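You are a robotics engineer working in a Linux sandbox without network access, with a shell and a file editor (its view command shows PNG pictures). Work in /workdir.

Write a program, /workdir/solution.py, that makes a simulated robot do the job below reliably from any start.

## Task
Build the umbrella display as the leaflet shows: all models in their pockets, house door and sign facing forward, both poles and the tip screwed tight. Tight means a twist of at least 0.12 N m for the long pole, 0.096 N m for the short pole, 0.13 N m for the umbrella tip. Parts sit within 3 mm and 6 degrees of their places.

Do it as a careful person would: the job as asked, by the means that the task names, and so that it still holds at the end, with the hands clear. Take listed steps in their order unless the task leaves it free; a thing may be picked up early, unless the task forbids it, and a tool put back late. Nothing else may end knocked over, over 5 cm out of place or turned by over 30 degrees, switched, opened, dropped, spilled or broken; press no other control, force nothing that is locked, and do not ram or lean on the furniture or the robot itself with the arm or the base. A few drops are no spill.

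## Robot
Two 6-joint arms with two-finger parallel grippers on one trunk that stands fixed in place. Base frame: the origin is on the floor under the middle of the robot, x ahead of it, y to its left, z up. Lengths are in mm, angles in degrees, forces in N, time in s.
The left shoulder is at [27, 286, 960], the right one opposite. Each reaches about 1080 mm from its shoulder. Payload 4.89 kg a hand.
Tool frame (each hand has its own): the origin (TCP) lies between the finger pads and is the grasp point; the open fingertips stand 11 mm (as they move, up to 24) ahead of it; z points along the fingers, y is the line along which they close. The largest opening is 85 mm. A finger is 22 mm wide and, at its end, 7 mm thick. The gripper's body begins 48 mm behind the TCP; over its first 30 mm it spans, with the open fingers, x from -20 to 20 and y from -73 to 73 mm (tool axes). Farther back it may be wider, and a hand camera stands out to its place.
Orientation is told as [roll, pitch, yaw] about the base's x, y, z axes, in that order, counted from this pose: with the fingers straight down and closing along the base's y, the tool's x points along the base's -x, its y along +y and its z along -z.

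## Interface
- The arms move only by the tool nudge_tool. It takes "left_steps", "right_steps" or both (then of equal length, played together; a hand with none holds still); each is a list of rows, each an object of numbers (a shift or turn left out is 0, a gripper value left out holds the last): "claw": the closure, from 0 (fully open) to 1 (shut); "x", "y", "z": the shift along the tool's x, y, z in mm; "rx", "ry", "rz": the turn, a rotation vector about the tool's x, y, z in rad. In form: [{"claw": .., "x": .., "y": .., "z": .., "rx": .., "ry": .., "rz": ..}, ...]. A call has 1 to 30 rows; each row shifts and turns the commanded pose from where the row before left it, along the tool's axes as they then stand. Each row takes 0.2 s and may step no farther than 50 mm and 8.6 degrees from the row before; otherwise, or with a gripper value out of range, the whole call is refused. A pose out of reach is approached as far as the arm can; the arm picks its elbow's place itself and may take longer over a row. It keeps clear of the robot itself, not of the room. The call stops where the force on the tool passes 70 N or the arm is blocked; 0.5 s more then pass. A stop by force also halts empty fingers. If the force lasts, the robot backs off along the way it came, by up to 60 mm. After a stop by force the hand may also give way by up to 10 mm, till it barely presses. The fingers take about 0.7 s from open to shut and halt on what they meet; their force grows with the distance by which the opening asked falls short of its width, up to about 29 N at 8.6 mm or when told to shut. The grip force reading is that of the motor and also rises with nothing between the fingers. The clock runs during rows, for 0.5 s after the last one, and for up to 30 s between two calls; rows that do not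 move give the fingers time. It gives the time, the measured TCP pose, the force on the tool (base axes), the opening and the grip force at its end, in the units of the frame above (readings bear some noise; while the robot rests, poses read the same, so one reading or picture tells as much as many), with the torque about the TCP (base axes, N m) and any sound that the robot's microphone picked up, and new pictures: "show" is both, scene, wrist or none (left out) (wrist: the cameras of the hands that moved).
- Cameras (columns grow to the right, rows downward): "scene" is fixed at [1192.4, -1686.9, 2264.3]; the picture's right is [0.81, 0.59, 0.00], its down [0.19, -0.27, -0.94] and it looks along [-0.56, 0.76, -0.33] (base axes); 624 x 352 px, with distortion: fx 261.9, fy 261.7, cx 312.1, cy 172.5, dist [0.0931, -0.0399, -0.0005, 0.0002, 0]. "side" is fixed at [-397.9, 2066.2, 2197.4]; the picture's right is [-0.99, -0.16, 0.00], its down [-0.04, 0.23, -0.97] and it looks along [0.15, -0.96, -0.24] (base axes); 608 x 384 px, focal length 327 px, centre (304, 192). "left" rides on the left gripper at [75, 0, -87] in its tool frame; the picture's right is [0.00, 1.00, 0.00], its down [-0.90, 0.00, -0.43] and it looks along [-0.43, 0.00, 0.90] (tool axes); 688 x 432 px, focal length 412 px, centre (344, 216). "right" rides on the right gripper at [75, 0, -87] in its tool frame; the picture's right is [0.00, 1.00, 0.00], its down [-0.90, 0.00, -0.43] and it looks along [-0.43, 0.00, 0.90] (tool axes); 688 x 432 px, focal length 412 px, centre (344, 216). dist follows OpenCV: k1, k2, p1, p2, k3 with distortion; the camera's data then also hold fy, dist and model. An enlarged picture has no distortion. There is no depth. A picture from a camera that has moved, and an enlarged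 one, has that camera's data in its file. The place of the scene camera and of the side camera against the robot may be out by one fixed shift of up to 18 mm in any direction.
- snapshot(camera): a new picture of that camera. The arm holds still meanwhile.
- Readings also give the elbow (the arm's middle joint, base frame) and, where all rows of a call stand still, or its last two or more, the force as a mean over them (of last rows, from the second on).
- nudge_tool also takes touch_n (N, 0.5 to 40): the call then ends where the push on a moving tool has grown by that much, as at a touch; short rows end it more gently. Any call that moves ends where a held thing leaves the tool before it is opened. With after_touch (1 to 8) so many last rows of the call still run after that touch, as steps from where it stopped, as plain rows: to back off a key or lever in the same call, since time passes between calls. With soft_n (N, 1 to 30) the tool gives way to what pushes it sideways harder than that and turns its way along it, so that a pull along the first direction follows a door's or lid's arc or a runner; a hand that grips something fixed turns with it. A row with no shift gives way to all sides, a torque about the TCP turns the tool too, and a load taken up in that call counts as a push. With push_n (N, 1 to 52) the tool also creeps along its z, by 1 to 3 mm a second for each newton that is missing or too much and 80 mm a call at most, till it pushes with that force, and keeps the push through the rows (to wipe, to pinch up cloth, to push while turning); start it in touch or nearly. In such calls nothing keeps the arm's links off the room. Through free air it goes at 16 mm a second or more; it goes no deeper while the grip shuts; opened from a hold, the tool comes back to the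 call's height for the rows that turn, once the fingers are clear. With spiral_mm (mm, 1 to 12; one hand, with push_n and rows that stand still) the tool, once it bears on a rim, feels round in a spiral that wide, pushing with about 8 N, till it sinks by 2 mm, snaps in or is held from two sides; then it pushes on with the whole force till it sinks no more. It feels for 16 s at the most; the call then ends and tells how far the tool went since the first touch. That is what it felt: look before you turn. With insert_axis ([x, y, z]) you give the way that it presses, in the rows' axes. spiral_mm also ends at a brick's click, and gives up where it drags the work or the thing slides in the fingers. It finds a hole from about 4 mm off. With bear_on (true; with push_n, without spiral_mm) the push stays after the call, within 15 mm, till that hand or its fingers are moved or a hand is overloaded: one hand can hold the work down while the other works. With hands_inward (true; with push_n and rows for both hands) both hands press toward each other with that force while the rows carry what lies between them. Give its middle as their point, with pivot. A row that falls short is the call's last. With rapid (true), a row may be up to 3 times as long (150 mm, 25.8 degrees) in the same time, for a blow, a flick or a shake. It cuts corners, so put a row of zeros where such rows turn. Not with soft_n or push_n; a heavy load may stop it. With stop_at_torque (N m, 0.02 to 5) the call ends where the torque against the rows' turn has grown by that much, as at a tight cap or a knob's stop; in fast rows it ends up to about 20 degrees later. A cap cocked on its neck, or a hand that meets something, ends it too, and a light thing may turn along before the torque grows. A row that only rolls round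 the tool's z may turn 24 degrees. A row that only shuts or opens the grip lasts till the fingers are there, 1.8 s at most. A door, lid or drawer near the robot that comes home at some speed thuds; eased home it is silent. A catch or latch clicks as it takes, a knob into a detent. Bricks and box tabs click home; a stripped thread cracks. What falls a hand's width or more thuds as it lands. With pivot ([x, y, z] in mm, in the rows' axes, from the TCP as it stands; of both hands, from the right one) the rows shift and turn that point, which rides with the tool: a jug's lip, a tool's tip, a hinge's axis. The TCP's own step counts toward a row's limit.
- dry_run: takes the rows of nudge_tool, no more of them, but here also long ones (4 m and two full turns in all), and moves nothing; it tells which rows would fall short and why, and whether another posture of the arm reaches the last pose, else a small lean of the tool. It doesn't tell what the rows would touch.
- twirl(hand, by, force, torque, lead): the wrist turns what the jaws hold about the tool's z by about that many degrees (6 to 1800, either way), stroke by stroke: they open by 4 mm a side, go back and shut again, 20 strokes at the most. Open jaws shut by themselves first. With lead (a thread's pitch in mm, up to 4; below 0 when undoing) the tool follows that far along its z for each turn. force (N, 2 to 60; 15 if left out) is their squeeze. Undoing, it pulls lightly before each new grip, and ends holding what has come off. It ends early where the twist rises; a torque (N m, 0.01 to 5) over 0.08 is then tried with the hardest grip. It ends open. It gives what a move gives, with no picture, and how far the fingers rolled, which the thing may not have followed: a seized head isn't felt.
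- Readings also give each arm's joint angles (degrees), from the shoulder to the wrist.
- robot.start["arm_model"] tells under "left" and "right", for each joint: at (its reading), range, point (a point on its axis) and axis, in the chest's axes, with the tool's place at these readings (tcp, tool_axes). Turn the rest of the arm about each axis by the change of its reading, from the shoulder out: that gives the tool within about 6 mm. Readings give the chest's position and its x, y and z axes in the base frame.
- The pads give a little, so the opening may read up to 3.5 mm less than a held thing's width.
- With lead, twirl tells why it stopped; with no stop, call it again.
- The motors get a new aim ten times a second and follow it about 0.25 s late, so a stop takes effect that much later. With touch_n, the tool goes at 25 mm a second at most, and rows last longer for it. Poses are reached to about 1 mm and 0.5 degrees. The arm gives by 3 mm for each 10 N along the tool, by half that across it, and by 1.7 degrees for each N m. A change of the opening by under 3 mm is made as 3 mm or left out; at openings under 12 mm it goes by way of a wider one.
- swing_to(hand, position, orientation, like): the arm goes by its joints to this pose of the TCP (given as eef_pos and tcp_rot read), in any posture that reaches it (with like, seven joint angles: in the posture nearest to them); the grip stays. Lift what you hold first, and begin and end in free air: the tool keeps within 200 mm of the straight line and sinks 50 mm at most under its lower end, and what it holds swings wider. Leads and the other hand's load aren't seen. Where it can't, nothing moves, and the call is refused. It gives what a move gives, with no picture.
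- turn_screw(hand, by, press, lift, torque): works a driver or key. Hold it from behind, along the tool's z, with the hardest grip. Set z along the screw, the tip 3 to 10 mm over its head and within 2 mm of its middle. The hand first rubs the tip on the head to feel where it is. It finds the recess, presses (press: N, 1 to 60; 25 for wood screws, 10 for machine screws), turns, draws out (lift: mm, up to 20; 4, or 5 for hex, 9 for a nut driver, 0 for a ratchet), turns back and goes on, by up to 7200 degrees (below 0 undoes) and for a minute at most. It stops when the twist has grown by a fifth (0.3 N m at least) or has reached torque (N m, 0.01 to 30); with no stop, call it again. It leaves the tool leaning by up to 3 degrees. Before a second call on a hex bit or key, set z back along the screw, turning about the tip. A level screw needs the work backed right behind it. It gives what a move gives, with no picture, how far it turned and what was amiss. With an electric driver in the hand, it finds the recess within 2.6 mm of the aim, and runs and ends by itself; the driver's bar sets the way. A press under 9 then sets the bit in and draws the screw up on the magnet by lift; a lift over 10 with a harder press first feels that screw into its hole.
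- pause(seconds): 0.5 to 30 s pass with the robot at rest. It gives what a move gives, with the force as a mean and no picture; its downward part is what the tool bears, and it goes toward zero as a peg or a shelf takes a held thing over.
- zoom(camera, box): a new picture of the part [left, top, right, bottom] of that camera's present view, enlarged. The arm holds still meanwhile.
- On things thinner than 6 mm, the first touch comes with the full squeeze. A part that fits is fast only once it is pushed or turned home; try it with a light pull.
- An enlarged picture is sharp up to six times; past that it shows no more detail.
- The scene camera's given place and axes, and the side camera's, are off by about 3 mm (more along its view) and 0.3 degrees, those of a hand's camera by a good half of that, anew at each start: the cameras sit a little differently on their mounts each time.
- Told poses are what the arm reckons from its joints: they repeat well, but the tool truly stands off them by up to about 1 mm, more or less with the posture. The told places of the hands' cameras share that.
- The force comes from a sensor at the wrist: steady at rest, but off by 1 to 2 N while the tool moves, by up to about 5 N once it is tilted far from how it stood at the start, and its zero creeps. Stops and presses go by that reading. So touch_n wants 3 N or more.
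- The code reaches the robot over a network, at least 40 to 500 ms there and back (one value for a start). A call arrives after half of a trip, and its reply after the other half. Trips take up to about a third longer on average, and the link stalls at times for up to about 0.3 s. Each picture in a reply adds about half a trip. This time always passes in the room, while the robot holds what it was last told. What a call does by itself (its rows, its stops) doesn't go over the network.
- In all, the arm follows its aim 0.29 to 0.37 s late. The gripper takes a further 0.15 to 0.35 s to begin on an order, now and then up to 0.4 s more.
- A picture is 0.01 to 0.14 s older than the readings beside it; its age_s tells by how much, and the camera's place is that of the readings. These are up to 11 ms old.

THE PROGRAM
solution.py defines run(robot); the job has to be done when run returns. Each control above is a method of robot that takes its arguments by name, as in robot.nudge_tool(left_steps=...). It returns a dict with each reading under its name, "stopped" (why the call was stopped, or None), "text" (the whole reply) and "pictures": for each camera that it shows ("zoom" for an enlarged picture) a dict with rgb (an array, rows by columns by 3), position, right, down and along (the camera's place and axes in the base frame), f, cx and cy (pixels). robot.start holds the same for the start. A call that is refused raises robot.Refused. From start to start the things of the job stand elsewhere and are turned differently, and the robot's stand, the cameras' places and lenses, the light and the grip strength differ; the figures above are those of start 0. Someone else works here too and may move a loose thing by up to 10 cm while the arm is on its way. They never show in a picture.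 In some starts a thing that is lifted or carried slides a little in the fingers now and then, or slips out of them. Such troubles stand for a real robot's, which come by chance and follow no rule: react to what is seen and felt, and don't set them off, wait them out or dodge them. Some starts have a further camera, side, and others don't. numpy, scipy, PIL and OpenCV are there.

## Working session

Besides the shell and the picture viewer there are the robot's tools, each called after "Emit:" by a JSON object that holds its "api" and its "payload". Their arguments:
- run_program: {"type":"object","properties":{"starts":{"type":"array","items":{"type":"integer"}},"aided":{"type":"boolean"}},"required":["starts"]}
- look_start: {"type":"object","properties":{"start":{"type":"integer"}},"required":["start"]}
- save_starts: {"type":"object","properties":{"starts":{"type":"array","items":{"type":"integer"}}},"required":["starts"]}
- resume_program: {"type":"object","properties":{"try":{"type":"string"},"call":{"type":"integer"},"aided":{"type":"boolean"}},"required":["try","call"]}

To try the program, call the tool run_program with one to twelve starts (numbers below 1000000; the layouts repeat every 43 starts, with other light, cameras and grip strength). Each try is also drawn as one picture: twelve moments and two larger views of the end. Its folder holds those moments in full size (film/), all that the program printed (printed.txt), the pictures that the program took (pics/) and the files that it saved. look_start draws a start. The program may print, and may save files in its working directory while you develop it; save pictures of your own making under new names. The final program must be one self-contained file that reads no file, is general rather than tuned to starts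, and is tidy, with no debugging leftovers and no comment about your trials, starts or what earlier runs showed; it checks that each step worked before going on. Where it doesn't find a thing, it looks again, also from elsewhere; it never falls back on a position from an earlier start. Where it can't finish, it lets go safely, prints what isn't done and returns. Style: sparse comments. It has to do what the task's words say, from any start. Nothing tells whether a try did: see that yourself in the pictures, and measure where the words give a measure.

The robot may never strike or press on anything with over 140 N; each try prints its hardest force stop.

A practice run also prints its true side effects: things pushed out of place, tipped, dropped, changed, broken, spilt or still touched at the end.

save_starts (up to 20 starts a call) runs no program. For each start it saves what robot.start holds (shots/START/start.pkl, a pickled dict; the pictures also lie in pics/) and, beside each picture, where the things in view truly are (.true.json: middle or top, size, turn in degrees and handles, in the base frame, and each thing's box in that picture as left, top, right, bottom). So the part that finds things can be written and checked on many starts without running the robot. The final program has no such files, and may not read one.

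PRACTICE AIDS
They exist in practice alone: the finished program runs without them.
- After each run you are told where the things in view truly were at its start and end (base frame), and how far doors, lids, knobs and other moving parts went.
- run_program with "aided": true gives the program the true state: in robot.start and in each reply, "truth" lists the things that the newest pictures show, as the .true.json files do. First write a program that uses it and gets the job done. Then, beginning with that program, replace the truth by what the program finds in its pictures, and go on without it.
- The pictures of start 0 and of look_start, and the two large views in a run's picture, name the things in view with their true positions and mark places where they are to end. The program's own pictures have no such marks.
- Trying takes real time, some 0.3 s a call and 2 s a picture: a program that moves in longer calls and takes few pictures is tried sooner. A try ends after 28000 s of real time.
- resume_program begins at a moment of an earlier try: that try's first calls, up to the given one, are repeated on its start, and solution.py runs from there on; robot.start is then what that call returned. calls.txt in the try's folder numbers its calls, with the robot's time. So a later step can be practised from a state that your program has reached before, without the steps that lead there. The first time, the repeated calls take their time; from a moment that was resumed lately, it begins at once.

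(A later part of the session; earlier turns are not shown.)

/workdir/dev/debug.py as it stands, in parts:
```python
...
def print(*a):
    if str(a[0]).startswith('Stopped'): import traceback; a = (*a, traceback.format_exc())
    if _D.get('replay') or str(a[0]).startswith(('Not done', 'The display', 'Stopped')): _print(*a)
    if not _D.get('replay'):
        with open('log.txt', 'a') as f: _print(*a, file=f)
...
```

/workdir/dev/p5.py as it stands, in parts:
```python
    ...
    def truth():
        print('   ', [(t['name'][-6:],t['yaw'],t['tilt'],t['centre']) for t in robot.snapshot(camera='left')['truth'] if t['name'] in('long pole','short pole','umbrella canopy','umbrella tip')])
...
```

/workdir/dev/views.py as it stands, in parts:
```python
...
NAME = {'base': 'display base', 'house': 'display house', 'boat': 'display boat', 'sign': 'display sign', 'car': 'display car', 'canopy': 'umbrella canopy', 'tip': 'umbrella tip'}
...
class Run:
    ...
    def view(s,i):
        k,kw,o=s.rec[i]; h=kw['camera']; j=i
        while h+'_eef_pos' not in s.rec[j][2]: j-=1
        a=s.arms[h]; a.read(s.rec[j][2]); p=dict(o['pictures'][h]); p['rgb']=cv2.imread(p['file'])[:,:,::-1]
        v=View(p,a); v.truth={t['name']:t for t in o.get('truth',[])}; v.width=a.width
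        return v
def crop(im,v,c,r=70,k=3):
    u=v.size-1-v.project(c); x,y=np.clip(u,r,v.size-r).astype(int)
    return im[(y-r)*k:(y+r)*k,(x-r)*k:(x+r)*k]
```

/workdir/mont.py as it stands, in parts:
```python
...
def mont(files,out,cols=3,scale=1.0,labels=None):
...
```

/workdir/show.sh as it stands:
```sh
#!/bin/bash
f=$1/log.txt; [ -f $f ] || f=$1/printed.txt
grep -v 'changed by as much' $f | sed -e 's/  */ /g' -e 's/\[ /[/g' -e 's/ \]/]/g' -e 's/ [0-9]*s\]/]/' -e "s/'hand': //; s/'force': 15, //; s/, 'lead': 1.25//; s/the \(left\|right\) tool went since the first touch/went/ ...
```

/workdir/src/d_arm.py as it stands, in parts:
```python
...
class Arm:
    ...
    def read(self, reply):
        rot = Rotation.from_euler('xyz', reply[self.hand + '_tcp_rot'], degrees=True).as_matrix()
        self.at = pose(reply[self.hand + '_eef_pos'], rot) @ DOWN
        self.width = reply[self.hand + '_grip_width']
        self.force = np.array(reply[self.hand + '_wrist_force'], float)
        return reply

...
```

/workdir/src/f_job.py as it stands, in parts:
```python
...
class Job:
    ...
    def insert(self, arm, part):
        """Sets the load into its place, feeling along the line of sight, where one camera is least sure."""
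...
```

Emit:
{"api": "run_program", "payload": {"starts": [86,87,88,89,90,91,92,93,94,95,96,97], "aided": true}}

```text
start 86: the program ran to its end; ended at 1470 s after 607 calls; force stops 0; side effects: none; picture: runs/027_start86/film.png
truly, at the start (base frame, mm): display house middle [889.0, -81.0, 763.0], turned -31.0 degrees; display boat middle [614.0, -132.0, 755.0], turned -130.0 degrees; display car middle [618.0, 133.0, 755.0], turned 160.0 degrees; display sign middle [587.0, 315.0, 760.0], turned -137.0 degrees; foot ring middle [638.0, -65.0, 745.0], turned -6.0 degrees; umbrella canopy middle [798.0, 382.0, 768.0], turned -161.0 degrees; long pole middle [763.0, -153.0, 789.0], turned -106.0 degrees; short pole middle [777.0, -103.0, 788.0], turned -106.0 degrees; umbrella tip middle [787.0, -215.0, 755.0], turned 27.0 degrees; display base middle [770.0, 105.0, 759.0], turned -90.0 degrees; memory stick middle [725.0, 525.0, 773.0], turned -90.0 degrees; pole board middle [777.0, -103.0, 753.0], turned -106.0 degrees; antenna middle [795.0, 525.0, 778.0], turned -90.0 degrees; driving monitor middle [695.0, 580.0, 768.0], turned -90.0 degrees; plug-in holder middle [760.0, 558.0, 750.0], turned -90.0 degrees; driving monitor middle [760.0, 580.0, 768.0], turned -90.0 degrees
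truly, at the end (base frame, mm): display house middle [802.0, 159.0, 777.0], turned -90.0 degrees; display boat middle [804.0, 53.0, 769.0], turned -90.0 degrees; display car middle [744.0, 105.0, 769.0], turned -90.0 degrees; display sign middle [702.0, 105.0, 774.0], turned -90.0 degrees; umbrella canopy middle [798.0, 382.0, 768.0], turned -161.0 degrees; long pole middle [790.0, 105.0, 809.0], turned -35.0 degrees; short pole middle [791.0, 106.0, 887.0], turned 144.0 degrees; driving monitor middle [695.0, 580.0, 768.0], turned -90.0 degrees
Stopped: the short pole can not be set down as it is held Traceback (most recent call last):
  File "solution.py", line 1746, in run
    step()
    ~~~~^^
  File "solution.py", line 1723, in build
    if not self.install(part) and part.stacked:
           ~~~~~~~~~~~~^^^^^^
  File "solution.py", line 1791, in g
    r = f(self, *a, **k)
  File "solution.py", line 1700, in install
    self.recover()
    ~~~~~~~~~~~~^^
  File "solution.py", line 1667, in recover
    self.set_down(arm, self.stopovers(arm.load, arm.load.rests + [arm.load.on_table(arm.lay)], 2))
    ~~~~~~~~~~~~~^^^^^^^^^^^^^^^^^^^^^^^^^^^^^^^^^^^^^^^^^^^^^^^^^^^^^^^^^^^^^^^^^^^^^^^^^^^^^^^^^
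  File "solution.py", line 1556, in set_down
    goal = goals[self.bring(arm, lambda: goals, 25)]
                 ~~~~~~~~~~^^^^^^^^^^^^^^^^^^^^^^^^
  File "solution.py", line 1536, in bring
    raise Trouble('the %s can not be set down as it is held' % part.name)
<run_path>.Trouble: the short pole can not be set down as it is held

Stopped: the short pole can not be set down as it is held Traceback (most recent call last):
  File "solution.py", line 1746, in run
    step()
    ~~~~^^
  File "solution.py", line 1667, in recover
    self.set_down(arm, self.stopovers(arm.load, arm.load.rests + [arm.load.on_table(arm.lay)], 2))
    ~~~~~~~~~~~~~^^^^^^^^^^^^^^^^^^^^^^^^^^^^^^^^^^^^^^^^^^^^^^^^^^^^^^^^^^^^^^^^^^^^^^^^^^^^^^^^^
  File "solution.py", line 1556, in set_down
    goal = goals[self.bring(arm, lambda: goals, 25)]
                 ~~~~~~~~~~^^^^^^^^^^^^^^^^^^^^^^^^
  File "solution.py", line 1536, in bring
    raise Trouble('the %s can not be set down as it is held' % part.name)
<run_path>.Trouble: the short pole can not be set down as it is held

Not done: short pole, canopy, tip

start 87: the program ran to its end; ended at 1914 s after 756 calls; force stops 0; side effects: none; picture: runs/027_start87/film.png
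truly, at the start (base frame, mm): display house middle [609.0, 105.0, 763.0], turned 81.0 degrees; display boat middle [590.0, -33.0, 755.0], turned -162.0 degrees; display car middle [686.0, -97.0, 755.0], turned 104.0 degrees; display sign middle [581.0, 419.0, 760.0], turned 118.0 degrees; foot ring middle [607.0, 196.0, 745.0], turned -34.0 degrees; umbrella canopy middle [776.0, 376.0, 768.0], turned -97.0 degrees; long pole middle [865.0, -107.0, 789.0], turned -92.0 degrees; short pole middle [867.0, -55.0, 788.0], turned -92.0 degrees; umbrella tip middle [710.0, 27.0, 749.0], turned 19.0 degrees; pole board middle [867.0, -55.0, 753.0], turned -92.0 degrees; display base middle [770.0, 155.0, 759.0], turned -90.0 degrees
truly, at the end (base frame, mm): display house middle [802.0, 208.0, 777.0], turned -90.0 degrees; display boat middle [804.0, 102.0, 769.0], turned -90.0 degrees; display car middle [744.0, 155.0, 769.0], turned -90.0 degrees; display sign middle [701.0, 154.0, 774.0], turned -90.0 degrees; foot ring middle [790.0, 155.0, 765.0], turned 152.0 degrees; umbrella canopy middle [790.0, 155.0, 879.0], turned -101.0 degrees; umbrella tip middle [790.0, 155.0, 923.0], turned -151.0 degrees; driving monitor middle [695.0, 630.0, 768.0], turned -90.0 degrees
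Not done: canopy

start 88: the program ran to its end; ended at 1693 s after 683 calls; force stops 0; side effects: none; picture: runs/027_start88/film.png
truly, at the start (base frame, mm): display house middle [439.0, -112.0, 763.0], turned -123.0 degrees; display boat middle [455.0, -220.0, 755.0], turned -19.0 degrees; display car middle [609.0, 102.0, 755.0], turned -124.0 degrees; display sign middle [667.0, 168.0, 760.0], turned 114.0 degrees; foot ring middle [780.0, 277.0, 745.0], turned 155.0 degrees; umbrella canopy middle [890.0, 93.0, 768.0], turned -123.0 degrees; long pole middle [595.0, -306.0, 789.0], turned -119.0 degrees; short pole middle [621.0, -260.0, 788.0], turned -119.0 degrees; umbrella tip middle [545.0, -211.0, 749.0], turned 147.0 degrees; pole board middle [621.0, -260.0, 753.0], turned -119.0 degrees; leaflet middle [845.0, -300.0, 873.0], turned -139.0 degrees; display base middle [689.0, -46.0, 759.0], turned -135.0 degrees
truly, at the end (base frame, mm): display house middle [755.0, -31.0, 777.0], turned -135.0 degrees; display boat middle [681.0, -107.0, 769.0], turned -135.0 degrees; display car middle [674.0, -29.0, 769.0], turned -135.0 degrees; display sign middle [645.0, 1.0, 774.0], turned -135.0 degrees; umbrella canopy middle [890.0, 93.0, 768.0], turned -123.0 degrees; short pole middle [862.0, -147.0, 748.0], turned -49.0 degrees
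Not done: short pole, canopy, tip

start 89: the program ran to its end; ended at 1458 s after 666 calls; force stops 0; side effects: none; picture: runs/027_start89/film.png
truly, at the start (base frame, mm): display house middle [798.0, -251.0, 763.0], turned -93.0 degrees; display boat middle [508.0, -139.0, 755.0], turned -145.0 degrees; display car middle [467.0, -22.0, 755.0], turned -18.0 degrees; display sign middle [466.0, 159.0, 760.0], turned -93.0 degrees; foot ring middle [615.0, 204.0, 745.0], turned 172.0 degrees; umbrella canopy middle [620.0, 336.0, 768.0], turned 179.0 degrees; long pole middle [627.0, -199.0, 789.0], turned -102.0 degrees; short pole middle [638.0, -148.0, 788.0], turned -102.0 degrees; display base middle [620.0, 55.0, 759.0], turned -90.0 degrees; pole board middle [638.0, -148.0, 753.0], turned -102.0 degrees; leaflet middle [878.0, 71.0, 873.0], turned -86.0 degrees
truly, at the end (base frame, mm): display house middle [652.0, 110.0, 777.0], turned -89.0 degrees; display boat middle [654.0, 4.0, 769.0], turned -90.0 degrees; display car middle [594.0, 56.0, 769.0], turned -90.0 degrees; display sign middle [551.0, 55.0, 774.0], turned -90.0 degrees; umbrella canopy middle [527.0, 52.0, 795.0], turned 100.0 degrees; umbrella tip middle [441.0, -141.0, 749.0], turned 14.0 degrees; driving monitor middle [545.0, 530.0, 768.0], turned -90.0 degrees; driving monitor middle [610.0, 530.0, 768.0], turned -90.0 degrees; plug-in holder middle [610.0, 508.0, 750.0], turned -90.0 degrees; driving monitor middle [675.0, 530.0, 768.0], turned -90.0 degrees
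Not done: canopy, tip

start 90: the program ran to its end; ended at 2075 s after 934 calls; force stops 0; side effects: none; picture: runs/027_start90/film.png
truly, at the start (base frame, mm): display house middle [853.0, -20.0, 763.0], turned -100.0 degrees; display boat middle [662.0, -37.0, 755.0], turned -19.0 degrees; display car middle [577.0, -69.0, 755.0], turned 93.0 degrees; display sign middle [563.0, 248.0, 760.0], turned -118.0 degrees; foot ring middle [669.0, 424.0, 745.0], turned 114.0 degrees; umbrella canopy middle [794.0, 372.0, 768.0], turned 95.0 degrees; long pole middle [790.0, -112.0, 789.0], turned -90.0 degrees; umbrella tip middle [889.0, -73.0, 755.0], turned 17.0 degrees; memory stick middle [675.0, 575.0, 773.0], turned -90.0 degrees; antenna middle [745.0, 575.0, 778.0], turned -90.0 degrees; driving monitor middle [645.0, 630.0, 768.0], turned -90.0 degrees; driving monitor middle [710.0, 630.0, 768.0], turned -90.0 degrees; plug-in holder middle [710.0, 608.0, 750.0], turned -90.0 degrees; driving monitor middle [775.0, 630.0, 768.0], turned -90.0 degrees; display base middle [720.0, 155.0, 759.0], turned -90.0 degrees
truly, at the end (base frame, mm): display house middle [751.0, 209.0, 777.0], turned -90.0 degrees; display boat middle [753.0, 103.0, 769.0], turned -90.0 degrees; display car middle [746.0, 34.0, 771.0], turned 108.0 degrees; display sign middle [650.0, 155.0, 774.0], turned -90.0 degrees; foot ring middle [739.0, 155.0, 765.0], turned 67.0 degrees; umbrella canopy middle [824.0, 267.0, 770.0], turned 110.0 degrees; long pole middle [739.0, 155.0, 809.0], turned 83.0 degrees; short pole middle [739.0, 155.0, 879.0], turned -52.0 degrees; driving monitor middle [645.0, 630.0, 768.0], turned -90.0 degrees
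Not done: car, canopy, tip

start 91: the program ran to its end; ended at 1497 s after 767 calls; force stops 0; side effects: none; picture: runs/027_start91/film.png
truly, at the start (base frame, mm): display house middle [590.0, 33.0, 763.0], turned -29.0 degrees; display boat middle [690.0, -74.0, 755.0], turned 129.0 degrees; display car middle [613.0, -65.0, 755.0], turned 72.0 degrees; display sign middle [678.0, 341.0, 760.0], turned 27.0 degrees; foot ring middle [627.0, 220.0, 745.0], turned 132.0 degrees; umbrella canopy middle [838.0, 337.0, 768.0], turned -177.0 degrees; long pole middle [894.0, -158.0, 789.0], turned -61.0 degrees; short pole middle [868.0, -113.0, 788.0], turned -61.0 degrees; umbrella tip middle [588.0, 114.0, 749.0], turned -110.0 degrees; display base middle [770.0, 105.0, 759.0], turned -90.0 degrees; memory stick middle [725.0, 525.0, 773.0], turned -90.0 degrees
truly, at the end (base frame, mm): display house middle [802.0, 159.0, 777.0], turned -90.0 degrees; display boat middle [804.0, 53.0, 769.0], turned -90.0 degrees; display car middle [744.0, 105.0, 769.0], turned -90.0 degrees; display sign middle [701.0, 105.0, 774.0], turned -90.0 degrees; umbrella canopy middle [838.0, 337.0, 768.0], turned -177.0 degrees; long pole middle [607.0, -62.0, 780.0], turned 140.0 degrees; driving monitor middle [695.0, 580.0, 768.0], turned -90.0 degrees
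Not done: long pole, short pole, canopy, tip

start 92: the program ran to its end; ended at 1779 s after 700 calls; force stops 0; side effects: none; picture: runs/027_start92/film.png
truly, at the start (base frame, mm): display house middle [614.0, 243.0, 763.0], turned 170.0 degrees; display boat middle [581.0, 119.0, 755.0], turned 15.0 degrees; display car middle [674.0, 29.0, 755.0], turned 130.0 degrees; display sign middle [647.0, 509.0, 760.0], turned 150.0 degrees; foot ring middle [669.0, 374.0, 745.0], turned 27.0 degrees; umbrella canopy middle [845.0, 447.0, 768.0], turned -84.0 degrees; long pole middle [821.0, -58.0, 789.0], turned -111.0 degrees; short pole middle [840.0, -10.0, 788.0], turned -111.0 degrees; memory stick middle [725.0, 625.0, 773.0], turned -90.0 degrees; antenna middle [795.0, 625.0, 778.0], turned -90.0 degrees; driving monitor middle [695.0, 680.0, 768.0], turned -90.0 degrees; display base middle [770.0, 205.0, 759.0], turned -90.0 degrees; plug-in holder middle [760.0, 658.0, 750.0], turned -90.0 degrees; driving monitor middle [760.0, 680.0, 768.0], turned -90.0 degrees; pole board middle [840.0, -10.0, 753.0], turned -111.0 degrees; driving monitor middle [825.0, 680.0, 768.0], turned -90.0 degrees
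truly, at the end (base frame, mm): display house middle [802.0, 259.0, 777.0], turned -90.0 degrees; display boat middle [804.0, 153.0, 769.0], turned -90.0 degrees; display car middle [744.0, 206.0, 769.0], turned -90.0 degrees; display sign middle [701.0, 205.0, 774.0], turned -90.0 degrees; foot ring middle [790.0, 206.0, 765.0], turned 93.0 degrees; umbrella canopy middle [790.0, 205.0, 880.0], turned -88.0 degrees; long pole middle [790.0, 205.0, 809.0], turned -126.0 degrees; umbrella tip middle [877.0, 251.0, 748.0], turned 51.0 degrees; driving monitor middle [695.0, 680.0, 768.0], turned -90.0 degrees
Not done: tip

start 93: the program ran to its end; ended at 2165 s after 930 calls; force stops 0; side effects: none; picture: runs/027_start93/film.png
truly, at the start (base frame, mm): display house middle [595.0, -4.0, 763.0], turned 41.0 degrees; display boat middle [605.0, -138.0, 755.0], turned -146.0 degrees; display car middle [728.0, -72.0, 755.0], turned 113.0 degrees; display sign middle [586.0, 127.0, 760.0], turned 105.0 degrees; foot ring middle [930.0, 186.0, 745.0], turned -43.0 degrees; umbrella canopy middle [771.0, 348.0, 768.0], turned -168.0 degrees; long pole middle [905.0, -174.0, 789.0], turned -60.0 degrees; short pole middle [879.0, -129.0, 788.0], turned -60.0 degrees; umbrella tip middle [791.0, -135.0, 749.0], turned 167.0 degrees; display base middle [770.0, 105.0, 759.0], turned -90.0 degrees; antenna middle [795.0, 525.0, 778.0], turned -90.0 degrees; driving monitor middle [695.0, 580.0, 768.0], turned -90.0 degrees; plug-in holder middle [760.0, 558.0, 750.0], turned -90.0 degrees; driving monitor middle [760.0, 580.0, 768.0], turned -90.0 degrees
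truly, at the end (base frame, mm): display house middle [803.0, 159.0, 777.0], turned -90.0 degrees; display boat middle [804.0, 53.0, 769.0], turned -90.0 degrees; display car middle [744.0, 105.0, 769.0], turned -90.0 degrees; display sign middle [702.0, 105.0, 774.0], turned -90.0 degrees; foot ring middle [790.0, 105.0, 765.0], turned 153.0 degrees; umbrella canopy middle [679.0, 55.0, 796.0], turned 110.0 degrees; long pole middle [791.0, 105.0, 809.0], turned 110.0 degrees; driving monitor middle [695.0, 580.0, 768.0], turned -90.0 degrees
Not done: canopy, tip

start 94: the program ran to its end; ended at 1762 s after 660 calls; force stops 0; side effects: none; picture: runs/027_start94/film.png
truly, at the start (base frame, mm): display house middle [717.0, -182.0, 763.0], turned 131.0 degrees; display boat middle [900.0, 71.0, 755.0], turned 17.0 degrees; display car middle [692.0, -74.0, 755.0], turned 171.0 degrees; display sign middle [647.0, 322.0, 760.0], turned -119.0 degrees; foot ring middle [587.0, 10.0, 745.0], turned 53.0 degrees; umbrella canopy middle [844.0, 367.0, 768.0], turned -89.0 degrees; long pole middle [841.0, -169.0, 789.0], turned -86.0 degrees; short pole middle [837.0, -117.0, 788.0], turned -86.0 degrees; umbrella tip middle [924.0, -97.0, 755.0], turned -136.0 degrees; display base middle [770.0, 105.0, 759.0], turned -90.0 degrees; pole board middle [837.0, -117.0, 753.0], turned -86.0 degrees; memory stick middle [725.0, 525.0, 773.0], turned -90.0 degrees
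truly, at the end (base frame, mm): display house middle [802.0, 160.0, 777.0], turned -90.0 degrees; display boat middle [804.0, 53.0, 769.0], turned -90.0 degrees; display car middle [744.0, 106.0, 769.0], turned -90.0 degrees; display sign middle [701.0, 106.0, 774.0], turned -90.0 degrees; foot ring middle [790.0, 105.0, 765.0], turned 108.0 degrees; umbrella canopy middle [904.0, 116.0, 770.0], turned -88.0 degrees; long pole middle [790.0, 105.0, 809.0], turned -65.0 degrees; driving monitor middle [695.0, 580.0, 768.0], turned -90.0 degrees
Not done: canopy, tip

start 95: the program ran to its end; ended at 1837 s after 802 calls; force stops 0; side effects: none; picture: runs/027_start95/film.png
truly, at the start (base frame, mm): display house middle [479.0, 57.0, 763.0], turned 97.0 degrees; display boat middle [499.0, -72.0, 755.0], turned -124.0 degrees; display car middle [605.0, -8.0, 755.0], turned 9.0 degrees; display sign middle [460.0, 257.0, 760.0], turned 70.0 degrees; foot ring middle [506.0, 134.0, 745.0], turned -52.0 degrees; umbrella canopy middle [597.0, 386.0, 768.0], turned -1.0 degrees; long pole middle [773.0, -109.0, 789.0], turned -87.0 degrees; short pole middle [771.0, -57.0, 788.0], turned -87.0 degrees; display base middle [670.0, 155.0, 759.0], turned -90.0 degrees; memory stick middle [625.0, 575.0, 773.0], turned -90.0 degrees; antenna middle [695.0, 575.0, 778.0], turned -90.0 degrees; plug-in holder middle [660.0, 608.0, 750.0], turned -90.0 degrees; pole board middle [771.0, -57.0, 753.0], turned -87.0 degrees; driving monitor middle [660.0, 630.0, 768.0], turned -90.0 degrees
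truly, at the end (base frame, mm): display house middle [702.0, 209.0, 777.0], turned -90.0 degrees; display boat middle [704.0, 104.0, 769.0], turned -90.0 degrees; display car middle [644.0, 156.0, 769.0], turned -90.0 degrees; display sign middle [601.0, 155.0, 774.0], turned -90.0 degrees; foot ring middle [690.0, 155.0, 765.0], turned -119.0 degrees; umbrella canopy middle [577.0, 158.0, 794.0], turned -73.0 degrees; long pole middle [690.0, 156.0, 809.0], turned -59.0 degrees; short pole middle [690.0, 156.0, 879.0], turned 70.0 degrees; umbrella tip middle [823.0, 53.0, 749.0], turned 178.0 degrees; plug-in holder middle [660.0, 608.0, 750.0], turned -90.0 degrees
Not done: canopy, tip

start 96: the program ran to its end; ended at 1721 s after 854 calls; force stops 0; side effects: ud lower on the floor; picture: runs/027_start96/film.png
truly, at the start (base frame, mm): display house middle [721.0, -158.0, 763.0], turned 76.0 degrees; display boat middle [624.0, -161.0, 755.0], turned 28.0 degrees; display car middle [577.0, 19.0, 755.0], turned 44.0 degrees; display sign middle [742.0, 195.0, 760.0], turned 97.0 degrees; umbrella canopy middle [601.0, 278.0, 768.0], turned -118.0 degrees; long pole middle [822.0, -265.0, 789.0], turned -98.0 degrees; short pole middle [829.0, -214.0, 788.0], turned -98.0 degrees; umbrella tip middle [508.0, -138.0, 749.0], turned 92.0 degrees; memory stick middle [675.0, 425.0, 773.0], turned -90.0 degrees; antenna middle [745.0, 425.0, 778.0], turned -90.0 degrees; driving monitor middle [645.0, 480.0, 768.0], turned -90.0 degrees; plug-in holder middle [710.0, 458.0, 750.0], turned -90.0 degrees; driving monitor middle [710.0, 480.0, 768.0], turned -90.0 degrees; driving monitor middle [775.0, 480.0, 768.0], turned -90.0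 degrees; display base middle [720.0, 5.0, 759.0], turned -90.0 degrees; pole board middle [829.0, -214.0, 753.0], turned -98.0 degrees
truly, at the end (base frame, mm): display house middle [752.0, 59.0, 777.0], turned -90.0 degrees; display boat middle [754.0, -47.0, 769.0], turned -90.0 degrees; display car middle [694.0, 5.0, 769.0], turned -90.0 degrees; display sign middle [661.0, 5.0, 771.0], turned -90.0 degrees; foot ring middle [740.0, 5.0, 765.0], turned 124.0 degrees; umbrella canopy middle [601.0, 278.0, 768.0], turned -118.0 degrees; driving monitor middle [645.0, 480.0, 768.0], turned -90.0 degrees
Not done: long pole, short pole, canopy, tip

start 97: the program ran to its end; ended at 1473 s after 701 calls; force stops 0; side effects: none; picture: runs/027_start97/film.png
truly, at the start (base frame, mm): display house middle [609.0, -113.0, 763.0], turned -60.0 degrees; display boat middle [596.0, 99.0, 755.0], turned 23.0 degrees; display car middle [632.0, -29.0, 755.0], turned -20.0 degrees; display sign middle [607.0, 332.0, 760.0], turned -71.0 degrees; foot ring middle [574.0, 203.0, 745.0], turned 71.0 degrees; umbrella canopy middle [805.0, 395.0, 768.0], turned 13.0 degrees; long pole middle [738.0, -97.0, 789.0], turned -106.0 degrees; short pole middle [752.0, -47.0, 788.0], turned -106.0 degrees; umbrella tip middle [673.0, -99.0, 749.0], turned 72.0 degrees; display base middle [770.0, 155.0, 759.0], turned -90.0 degrees; pole board middle [752.0, -47.0, 753.0], turned -106.0 degrees; leaflet middle [1061.0, 148.0, 873.0], turned -94.0 degrees
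truly, at the end (base frame, mm): 
Not done: long pole, short pole, canopy, tip
```

```bash
cd /workdir && cat > dev/drops.py <<'E'
# one line per forced drop: where it landed, calls till installed, troubles
import re,sys,collections
for run in sys.argv[1:]:
    txt=open(run+'/log.txt').read(); print('##',run)
    for m in re.finditer(r'\[ *(\d+)\] == ([a-z ]+)\n(.*?)\[ *(\d+)\] (INSTALLED|FAILED)',txt,re.S):
        a,name,body,b,res=m.groups(); n=int(b)-int(a)
        tr=collections.Counter(x for x in re.findall(r'^[a-z ]+: (.*)$',body,re.M) if 'purpose' not in x)
        if res=='FAILED' or tr or 'DRAG' in body or n>(130 if 'pole' in name or name=='tip' else 85):
            print('  ',name,a,b,res,'takes',body.count('took'),'drags',body.count('DRAG'),'; '.join('%dx %s'%(v,k.replace('the '+name,'it')[:44]) for k,v in tr.items()))
E
python dev/drops.py runs/027_*
```

```text
## runs/027_start86
   foot ring 286 354 INSTALLED takes 2 drags 1 
   long pole 354 554 INSTALLED takes 3 drags 0 
## runs/027_start87
   car 206 315 INSTALLED takes 3 drags 0 2x it has moved
   tip 568 748 INSTALLED takes 4 drags 0 1x it can not be set down as it is held; 2x the fingers did not shut on it as they shoul
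## runs/027_start88
   sign 139 250 INSTALLED takes 3 drags 1 3x it has moved
   car 250 343 INSTALLED takes 4 drags 0 
   foot ring 343 448 INSTALLED takes 3 drags 3 
   short pole 549 681 FAILED takes 1 drags 15 15x no hand can take it
## runs/027_start89
   sign 153 221 INSTALLED takes 2 drags 1 
   canopy 515 664 FAILED takes 1 drags 0 3x it was not found
## runs/027_start90
   boat 87 171 INSTALLED takes 3 drags 1 
   car 221 372 FAILED takes 1 drags 0 3x it was not found
   short pole 506 638 INSTALLED takes 3 drags 4 3x no hand can take it
   car 644 764 FAILED takes 0 drags 0 3x it was not found
   canopy 764 932 FAILED takes 1 drags 0 1x stopped in row 4 (left hand): the held thing; 3x it was not found
## runs/027_start91
   long pole 322 765 FAILED takes 15 drags 0 9x the arm fell short; 5x it met something above its place
## runs/027_start92
   boat 80 136 INSTALLED takes 2 drags 0 1x row 1 steps farther than a row can; nothing 
   car 192 278 INSTALLED takes 3 drags 0 
   foot ring 278 382 INSTALLED takes 3 drags 2 1x stopped in row 1 (left hand): the held thing
   canopy 528 616 INSTALLED takes 3 drags 0 
   tip 616 697 FAILED takes 0 drags 16 16x no hand can take it
## runs/027_start93
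   sign 132 219 INSTALLED takes 3 drags 1 
   short pole 438 771 INSTALLED takes 3 drags 0 1x it does not go in
   canopy 778 928 FAILED takes 1 drags 0 3x it was not found
## runs/027_start94
   house 29 90 INSTALLED takes 2 drags 0 1x it has moved
   car 212 313 INSTALLED takes 3 drags 0 1x stopped in row 4 (left hand): the held thing
   canopy 505 658 FAILED takes 1 drags 0 3x it was not found
## runs/027_start95
   sign 137 250 INSTALLED takes 3 drags 1 
   foot ring 322 426 INSTALLED takes 3 drags 0 1x it has moved; 1x it can not be set down as it is held; 1x stopped in row 5 (left hand): the held thing
   short pole 503 643 INSTALLED takes 2 drags 0 
   canopy 650 800 FAILED takes 1 drags 0 3x it was not found
## runs/027_start96
   sign 153 327 INSTALLED takes 3 drags 0 
   long pole 430 852 FAILED takes 12 drags 1 9x the arm fell short; 1x it met something above its place; 1x stopped in row 7 (left hand): the held thing; 3x it has moved; 1x no hand can take it
## runs/027_start97
   long pole 325 699 FAILED takes 10 drags 0 1x it was not found; 6x the arm fell short; 3x it met something above its place
```

```bash
cd /workdir && for s in 89 90 93 94 95; do echo "## $s"; ./show.sh runs/027_start$s | sed -n '/== canopy/,$p' | sed -n 2,16p | grep -v 'find[12] 0.[5-9]\|took' | cut -c1-140; done; cat > dev/ov.py <<'E'
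# ov.py cols scale run:call ... : montage of the overlays nearest after these calls
import cv2, numpy as np, sys, glob, os
sys.path.insert(0,'/workdir')
from mont import mont
ims=[]; names=[]
for a in sys.argv[3:]:
    r,c=a.split(':'); r=r if '_' in r else os.environ.get('R','027')+'_start'+r
    fs=sorted((int(os.path.basename(f)[1:-4]),f) for f in glob.glob('/workdir/runs/%s/o*.jpg'%r))
    n,f=next((x for x in fs if x[0]>=int(c)),fs[-1]); ims.append(cv2.imread(f)); names.append('%s:%d'%(r[9:],n))
mont(ims,'/workdir/pics/m.png',int(sys.argv[1]),float(sys.argv[2]),names)
E
cat mont.py
```

```text
## 89
[520] plan canopy left cost 0.2 grip None 26 open 41 lean 0/0 goal [640.37 55.01 851.4]
[534] sound thud
[534] DROP canopy at [22.36 -107.37 200.49]
canopy: dropped on purpose
[537] find1 0.11 l [513.1 32.2 740.] off [130.2 -111.7 0. 89.7] err [-13.9 -19.8 -26.] yaw 80 tilt 0/20
[539] find1 0.00 l [513.1 32.2 740.] off [130.1 -111.8 0. 89.6] err [-13.9 -19.8 -26.] yaw 80 tilt 0/20
[542] find1 0.01 l [513.1 32.2 740.] off [129.9 -111.1 0. 89.7] err [-13.9 -19.8 -26.] yaw 80 tilt 0/20
[544] find1 0.07 l [513.1 32.2 740.] off [130. -112. 0.1 89.6] err [-13.9 -19.8 -26.] yaw 80 tilt 0/20
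[560] find8 0.02 r None off None 
[572] find6 0.13 r None off None 
[584] find6 0.03 r None off None 
canopy: the canopy was not found
## 90
[769] plan canopy left cost 0.2 grip None 26 open 41 lean 0/0 goal [738.9 154.69 851.14]
[778] stopped: stopped in row 4 (left hand): the held thing left the tool; the commanded pose is now the measured one [793.0, 371.9, 839.8] 
canopy: stopped in row 4 (left hand): the held thing left the tool; the commanded pose is now the measured one
[784] plan canopy left cost 0.2 grip None 26 open 41 lean 0/0 goal [738.83 154.87 851.39]
[799] hold stayed 0.98 same -0.1 q 0.97 est-true [0.2 -0.4 -0.8] tilt 0/0 off [-111. 102.3 49.3]
[801] DROP canopy at [0.37 21.09 180.04]
canopy: dropped on purpose
[805] find1 0.05 l [739.5 154.2 760.] off [1.5 -91.1 0.1 89.8] err [-84.5 -112.8 19.] yaw 70 tilt 0/174
[807] find1 0.16 l [739.5 154.2 760.] off [1.1 -91.3 0. 89.8] err [-84.5 -112.8 19.] yaw 70 tilt 0/174
[810] find1 0.01 l [739.5 154.2 760.] off [1.5 -91.1 0. 89.8] err [-84.5 -112.8 19.] yaw 70 tilt 0/174
## 93
[782] plan canopy left cost 0.3 grip None 26 open 41 lean 0/0 goal [790.34 103.98 851.12]
[797] sound thud
[797] DROP canopy at [25.62 -110.08 201.93]
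canopy: dropped on purpose
[800] find1 0.07 l [660.3 78. 740.] off [133.4 -110.9 0.1 89.7] err [-18.7 23. -27.] yaw 70 tilt 0/21
[803] find1 0.05 l [660.3 78. 740.] off [133.5 -111.3 0.1 89.8] err [-18.7 23. -27.] yaw 70 tilt 0/21
[806] find1 0.11 l [660.3 78. 740.] off [133.4 -111.2 0. 89.8] err [-18.7 23. -27.] yaw 70 tilt 0/21
[808] find1 0.03 l [660.3 78. 740.] off [133.5 -111.8 0. 89.8] err [-18.7 23. -27.] yaw 70 tilt 0/21
[824] find8 0.09 r None off None 
[836] find6 0.12 r None off None 
[848] find6 0.11 r None off None 
canopy: the canopy was not found
## 94
[509] plan canopy left cost 0.2 grip None 26 open 41 lean 0/0 goal [790.01 104.27 851.6]
[525] hold stayed 0.14 [0.0, -0.6, 3.1, 2.0] q 0.97 est-true [-0.3 0.2 -1.6] tilt 1/0 off [-109. 101. 47.9]
[527] DROP canopy at [0.34 19.48 198.44]
canopy: dropped on purpose
[530] find1 0.08 l [789.2 105.2 760.] off [0.9 -91.6 0. 89.8] err [-114.8 -10.8 19.] yaw 88 tilt 0/144
[533] find1 0.04 l [789.2 105.2 760.] off [0.9 -92. 0.1 89.8] err [-114.8 -10.8 19.] yaw 88 tilt 0/144
[536] find1 0.01 l [789.2 105.2 760.] off [1.1 -91.7 0.1 89.8] err [-114.8 -10.8 19.] yaw 88 tilt 0/144
[538] find1 0.01 l [789.2 105.2 760.] off [0.8 -91.6 0.1 89.9] err [-114.8 -10.8 19.] yaw 88 tilt 0/144
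[554] find8 0.04 r None off None 
[566] find6 0.08 r None off None 
[578] find6 0.01 r None off None 
canopy: the canopy was not found
## 95
[654] plan canopy left cost 0.3 grip None 26 open 41 lean 0/0 goal [689.52 154.38 851.27]
[669] DROP canopy at [3.17 -105.01 154.01]
canopy: dropped on purpose
[673] find1 0.09 l [564.5 151.3 740.] off [126.1 -111.8 0. 89.9] err [-12.5 -6.7 -25.] yaw 73 tilt 0/21
[676] find1 0.01 l [564.5 151.3 740.] off [126.1 -110.8 0.1 90.] err [-12.5 -6.7 -25.] yaw 73 tilt 0/21
[678] find1 0.08 l [564.5 151.3 740.] off [126. -111.1 0.1 89.9] err [-12.5 -6.7 -25.] yaw 73 tilt 0/21
[680] find1 0.04 l [564.5 151.3 740.] off [126. -111.3 0.1 89.8] err [-12.5 -6.7 -25.] yaw 73 tilt 0/21
[696] find8 0.09 r None off None 
[708] find6 0.16 r None off None 
[720] find6 0.15 r None off None 
canopy: the canopy was not found
[736] find8 0.09 r None off None 
import sys,cv2,numpy as np
def mont(files,out,cols=3,scale=1.0,labels=None):
    ims=[cv2.imread(f) if isinstance(f,str) else f for f in files]
    h=max(i.shape[0] for i in ims); w=max(i.shape[1] for i in ims)
    rows=(len(ims)+cols-1)//cols
    M=np.zeros((rows*h,cols*w,3),np.uint8)
    for k,i in enumerate(ims):
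        i=i.copy()
        lab=labels[k] if labels else (files[k] if isinstance(files[k],str) else str(k))
        cv2.putText(i,lab[-34:],(3,14),0,0.5,(0,255,255),1)
        M[k//cols*h:k//cols*h+i.shape[0],k%cols*w:k%cols*w+i.shape[1]]=i
    if scale!=1: M=cv2.resize(M,None,fx=scale,fy=scale,interpolation=cv2.INTER_AREA if scale<1 else cv2.INTER_CUBIC)
    cv2.imwrite(out,M)
if __name__=='__main__':
    mont(sys.argv[4:],sys.argv[1],int(sys.argv[2]),float(sys.argv[3]))
```

```bash
cd /workdir && python dev/ov.py 3 0.7 89:539 90:807 93:803 94:533 95:676 90:810 ; ./show.sh runs/027_start90 | sed -n '/== car/,/FAILED/p' | sed -n 1,16p | cut -c1-140
```

```text
[221] == car
[223] find1 0.73 l [577.4 -68.4 740.] off [252.3 -15.4 0.2 176.5] err [0.3 0.6 1.] yaw 1 tilt 0/0
[225] find2 0.68 l [577.2 -68.4 740.4] off [252.4 -14.9 0.7 176.7] err [0.1 0.7 1.5] yaw 0 tilt 1/0
[225] plan car left cost 0.8 grip 1 26 open 41 lean 0/0 goal [694.12 155.3 755.19]
[239] took car width 26.0
[241] DROP car at [36.45 -38.72 80.1]
car: dropped on purpose
[245] find1 0.01 l [681.5 118.8 760.] off [38.8 5.1 0.1 89.8] err [-64.5 82.8 4.] yaw -107 tilt 0/12
[247] find1 0.10 l [681.5 118.8 760.] off [38.6 5. 0.1 89.8] err [-64.5 82.8 4.] yaw -107 tilt 0/12
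[249] find1 0.17 l [681.5 118.8 760.] off [38.7 5.2 0. 89.9] err [-64.5 82.8 4.] yaw -107 tilt 0/12
[252] find1 0.13 l [681.5 118.8 760.] off [38.3 4.9 0.1 89.9] err [-64.5 82.8 4.] yaw -107 tilt 0/12
[268] find8 0.00 r None off None 
[280] find6 0.00 r None off None 
[292] find6 0.00 r None off None 
car: the car was not found
[308] find8 0.00 r None off None 
```

View /workdir/pics/m.png

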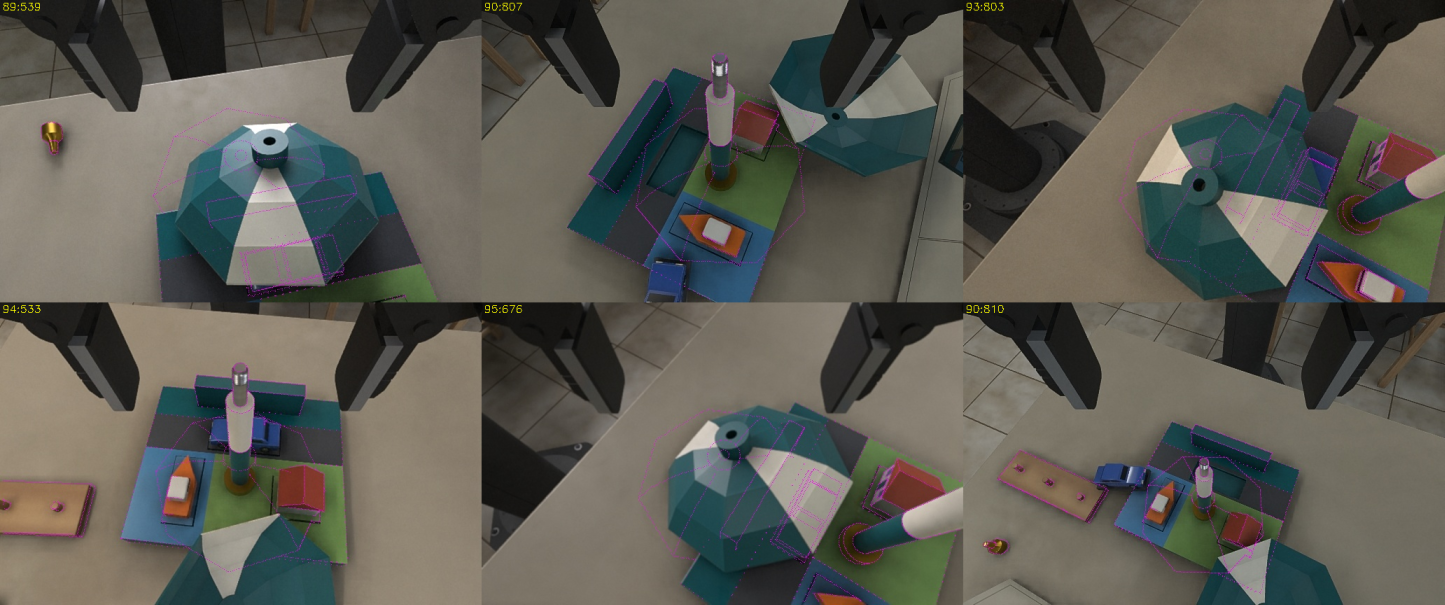

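```bash
cd /workdir && for s in 91 96 97; do echo "## $s"; ./show.sh runs/027_start$s | sed -n '/== long pole/,$p' | grep -v 'find1\|took\|hold stayed' | sed -n 3,22p | cut -c1-150; done;  echo "## 86"; ./show.sh runs/027_start86 | sed -n '/== short pole/,/Stopped/p' | cut -c1-150 | grep -v 'find1\|took' | head -30; cat dev/calls.py
```

```text
## 91
[340] calibrated right [0.47 1.64 -0.46 -0.01 -0. -0.18] [770.21 106.14 739.69 0.02 0.03 -89.86]
[344] find2 0.79 r [894.3 -156.9 749.9] off [282.9 -19.6 0.2 0.] err [0.3 1.2 0.4] yaw 0 tilt 0/0
[344] plan long pole right cost 2.0 grip None 16 open 31 lean 15/15 goal [790.21 106.17 774.69]
[361] sound thud
[361] DROP long pole at [0.5 19.96 93.89]
long pole: dropped on purpose
[367] find2 0.81 l [797.8 131.1 788.8] off [27.7 18.5 108. 0.] err [2.2 -9.3 -2.4] yaw 0 tilt 72/72
[367] plan long pole right cost 16.4 grip None 16 open 31 lean 45/63 goal [790.29 104.44 775.31]
long pole: the arm fell short
[396] find2 0.85 l [558.7 -13.4 748.3] off [262.4 -21.3 89.7 0.] err [7.9 4.4 0.5] yaw 0 tilt 90/90
[396] plan long pole left cost 8.3 grip None 16 open 31 lean 30/60 goal [793.21 104.31 774.66]
long pole: the arm fell short
[427] find2 0.85 l [574.8 -46.6 748.8] off [265.5 -20.7 90. 0.] err [8.3 -4.9 0.7] yaw 0 tilt 90/90
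[427] plan long pole left cost 7.5 grip None 16 open 31 lean 30/60 goal [793.21 104.31 774.66]
long pole: the arm fell short
[455] find2 0.56 l [609.9 -66.5 749.2] off [250.6 -20.3 0.1 0.] err [0.9 -0.5 8.7] yaw 0 tilt 0/180
[455] plan long pole left cost 0.1 grip None 16 open 31 lean 0/0 goal [793.21 104.31 774.66]
long pole: the arm fell short
[481] find2 0.54 l [607.3 -62.3 749.4] off [250. -19.9 0.1 0.] err [0.3 -0.4 8.9] yaw 0 tilt 0/180
[481] plan long pole left cost 0.0 grip None 16 open 31 lean 0/0 goal [792.17 105.92 774.64]
## 96
[434] plan long pole right cost 1.7 grip None 16 open 31 lean 0/0 goal [739.93 5.11 776.02]
[453] DROP long pole at [-0.18 19.34 60.32]
long pole: dropped on purpose
[462] find2 0.78 l [695. -207.9 749.2] off [218. -21.7 90. 0.] err [2.4 8.9 1.2] yaw 0 tilt 90/90
[462] plan long pole left cost 7.5 grip None 16 open 31 lean 30/60 goal [739.85 5.36 775.81]
long pole: the arm fell short
[493] find2 0.86 l [499.2 7.4 749.7] off [244.4 -20.2 90. 0.] err [8.5 -4.2 1.7] yaw 0 tilt 90/90
[493] plan long pole left cost 7.2 grip None 16 open 31 lean 30/60 goal [743.63 6.54 774.9]
long pole: the arm fell short
[519] find2 0.58 l [535.8 -13.2 750.] off [216. -20.2 0.1 0.] err [-0.2 -0.2 9.5] yaw 0 tilt 0/180
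[519] plan long pole left cost 0.0 grip None 16 open 31 lean 0/0 goal [751.02 5.7 775.13]
long pole: the arm fell short
[545] find2 0.59 l [534.7 -12.4 749.8] off [207.8 -20.7 0.2 0.] err [0.6 -0.3 9.3] yaw 0 tilt 0/180
[545] plan long pole left cost 0.0 grip None 16 open 31 lean 0/0 goal [741.78 5.03 775.42]
long pole: the arm fell short
[575] find2 0.58 l [534. -12.2 750.] off [208.5 -20.4 0.3 0.] err [-0.1 -0.1 9.5] yaw 0 tilt 0/180
[575] plan long pole left cost 0.0 grip None 16 open 31 lean 0/0 goal [741.86 5.06 775.2]
long pole: the arm fell short
[601] find2 0.60 l [533.4 -12. 750.1] off [210.1 -19.9 0.4 0.] err [0.2 0.1 9.6] yaw 0 tilt 0/180
[601] plan long pole left cost 0.0 grip None 16 open 31 lean 0/0 goal [742.69 5.78 774.86]
## 97
[329] plan long pole left cost 0.0 grip None 16 open 31 lean 0/0 goal [791.42 156.79 775.23]
[340] DROP long pole at [0.33 18.27 76.37]
long pole: dropped on purpose
[349] find2 0.13 l [780.4 231.8 768.] off [76.8 -2.1 90.1 0.] err [-11.1 2.4 -30.] yaw 0 tilt 90/58
[351] find2 0.16 l [810. 210.9 768.] off [58.9 -2.4 90. 0.] err [3.5 -16.9 -30.] yaw 0 tilt 90/58
[355] find2 0.25 l [802.4 162.4 768.] off [14.4 -2.4 90. 0.] err [28.3 5.9 -30.] yaw 0 tilt 90/58
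[357] find2 0.30 l [790.5 181.3 757.3] off [25.8 -12.7 24.3 0.] err [-0.3 7.1 -4.7] yaw 0 tilt 24/58
[359] find2 0.14 l [818.6 206.2 768.] off [58.2 -2.3 90. 0.] err [7.4 -19.8 -30.] yaw 0 tilt 90/58
[375] find8 0.10 r None off None 
[387] find6 0.39 r [797. 193.9 760.] off [39. -10.3 0.3 0.] err [2.2 3.8 1.5] yaw 0 tilt 0/58
[392] find2 0.28 l [789.7 191.4 757.2] off [35.9 -13.1 14.2 0.] err [-0.2 9.5 -2.5] yaw 0 tilt 14/58
[394] find2 0.14 l [796.3 157.9 768.] off [7.1 -2.5 90. 0.] err [17.6 3.9 -30.] yaw 0 tilt 90/58
[396] find2 0.14 l [787.1 144.3 768.] off [11.6 -2.4 89.9 0.] err [-22.5 -9. -30.] yaw 0 tilt 90/58
[401] find2 0.24 l [775.8 233.8 768.] off [79.8 -2.7 90. 0.] err [-13.8 4.7 -30.] yaw 0 tilt 90/58
[406] find2 0.16 l [785.5 148.1 768.] off [8.7 -2.1 89.9 0.] err [-23.1 -4.8 -29.9] yaw 0 tilt 90/58
[418] find6 0.15 r None off None 
long pole: the long pole was not found
[434] find8 0.34 r [789.1 141.9 768.8] off [13.5 -1.3 58. 0.] err [-1.9 -14.8 -8.3] yaw 0 tilt 58/58
[442] find2 0.11 l [785. 180.6 768.] off [25.8 -2.3 89.8 0.] err [-13.6 29.9 -29.9] yaw 0 tilt 90/58
[444] find2 0.12 l [785. 180.6 768.] off [26. -2.2 90. 0.] err [-13.6 29.9 -29.9] yaw 0 tilt 90/58
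## 86
[554] == short pole
[558] find2 0.94 l [777.2 -102.8 751.5] off [209. -89.2 0.1 0.] err [0.2 0.2 2.] yaw 0 tilt 0/0
[558] plan short pole left cost 0.0 grip None 16 open 31 lean 0/0 goal [791.79 105.63 845.8]
[572] DROP short pole at [25.62 23.63 127.56]
short pole: dropped on purpose
[584] find2 0.74 l [544.3 -207.1 749.4] off [398. -90.7 90.2 0.] err [14.6 -22.8 1.3] yaw 0 tilt 90/90
[584] plan short pole left cost 7.8 grip None 16 open 31 lean 15/75 goal [791.09 105.16 845.19]
[599] hold stayed 0.81 same -0.3 q 0.28 est-true [-26.7 0.2 -7.7] tilt 0/179 off [-1. -0.5 36.1]
short pole: the short pole met something above its place
short pole: the short pole can not be set down as it is held
short pole: the short pole can not be set down as it is held
short pole: the short pole can not be set down as it is held
short pole: the short pole can not be set down as it is held
short pole: the short pole can not be set down as it is held
short pole: the short pole can not be set down as it is held
short pole: the short pole can not be set down as it is held
short pole: the short pole can not be set down as it is held
short pole: the short pole can not be set down as it is held
short pole: the short pole can not be set down as it is held
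short pole: the short pole can not be set down as it is held
short pole: the short pole can not be set down as it is held
short pole: the short pole can not be set down as it is held
short pole: the short pole can not be set down as it is held
Stopped: the short pole can not be set down as it is held Traceback (most recent call last):
exec(open('/workdir/dev/replay.py').read())
rec=records(sys.argv[1])
for i in range(int(sys.argv[2]),int(sys.argv[3])+1):
    k,kw,o=rec[i]
    if k=='snapshot': print(i,'snap',kw['camera']); continue
    h=kw.get('hand') or ('left' if 'left_steps' in kw else 'right')
    rows=kw.get(h+'_steps',[])
    print(i,k[:5],h[0],len(rows),{a:b for a,b in kw.items() if 'steps' not in a and a!='insert_axis'},[r['claw'] for r in rows if 'claw' in r],o.get(h+'_eef_pos'),o.get(h+'_tcp_rot'),'F',o.get(h+'_wrist_force'),'w',o.get(h+'_grip_width'),(o['stopped'] or '')[:90], o['text'] if len(sys.argv)>4 else '')
```

```bash
cd /workdir && cat > dev/t_crop.py <<'E'
# t_crop.py part radius run:call ... : enlarged crops round the part's true place
exec(open('dev/views.py').read())
ims=[]; name=sys.argv[1]; r=int(sys.argv[2])
for a in sys.argv[3:]:
    run,c=a.split(':'); run=run if '_' in run else os.environ.get('R','027')+'_start'+run; R=Run('runs/'+run); v=R.view(int(c)); p=np.array(v.truth[NAME.get(name,name)]['centre'])
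    ims.append(cv2.resize(crop(np.ascontiguousarray(v.rgb[::-1,::-1,::-1]),v,p,r,1),(330,330),interpolation=cv2.INTER_CUBIC))
mont(ims,'pics/m.png',4,1,sys.argv[3:])
E
for s in 91 96 86; do grep -n 'find1' runs/027_start$s/log.txt | grep '/90\|/72' | awk '{print $1}' | sed 's/.*\[//; s/\]//' | tr '\n' ' '; echo; done; python dev/t_crop.py 'long pole' 110 91:367 91:396 91:427 91:455 96:462 96:493 97:349 97:357; cp pics/m.png pics/m1.png;  python dev/t_crop.py 'short pole' 110 86:584 86:582; python -c "
import cv2,numpy as np
cv2.imwrite('/workdir/pics/m.png',np.vstack([cv2.imread('/workdir/pics/m1.png'),cv2.imread('/workdir/pics/m.png')]))"
```

```text
365 394 425 
176 200 219 457 459 491 762 764 766 769 771 773 775 777 808 810 819 828 830 839 841 843 845 847 849 
157 180 377 379 404 576 578 580 582 
```

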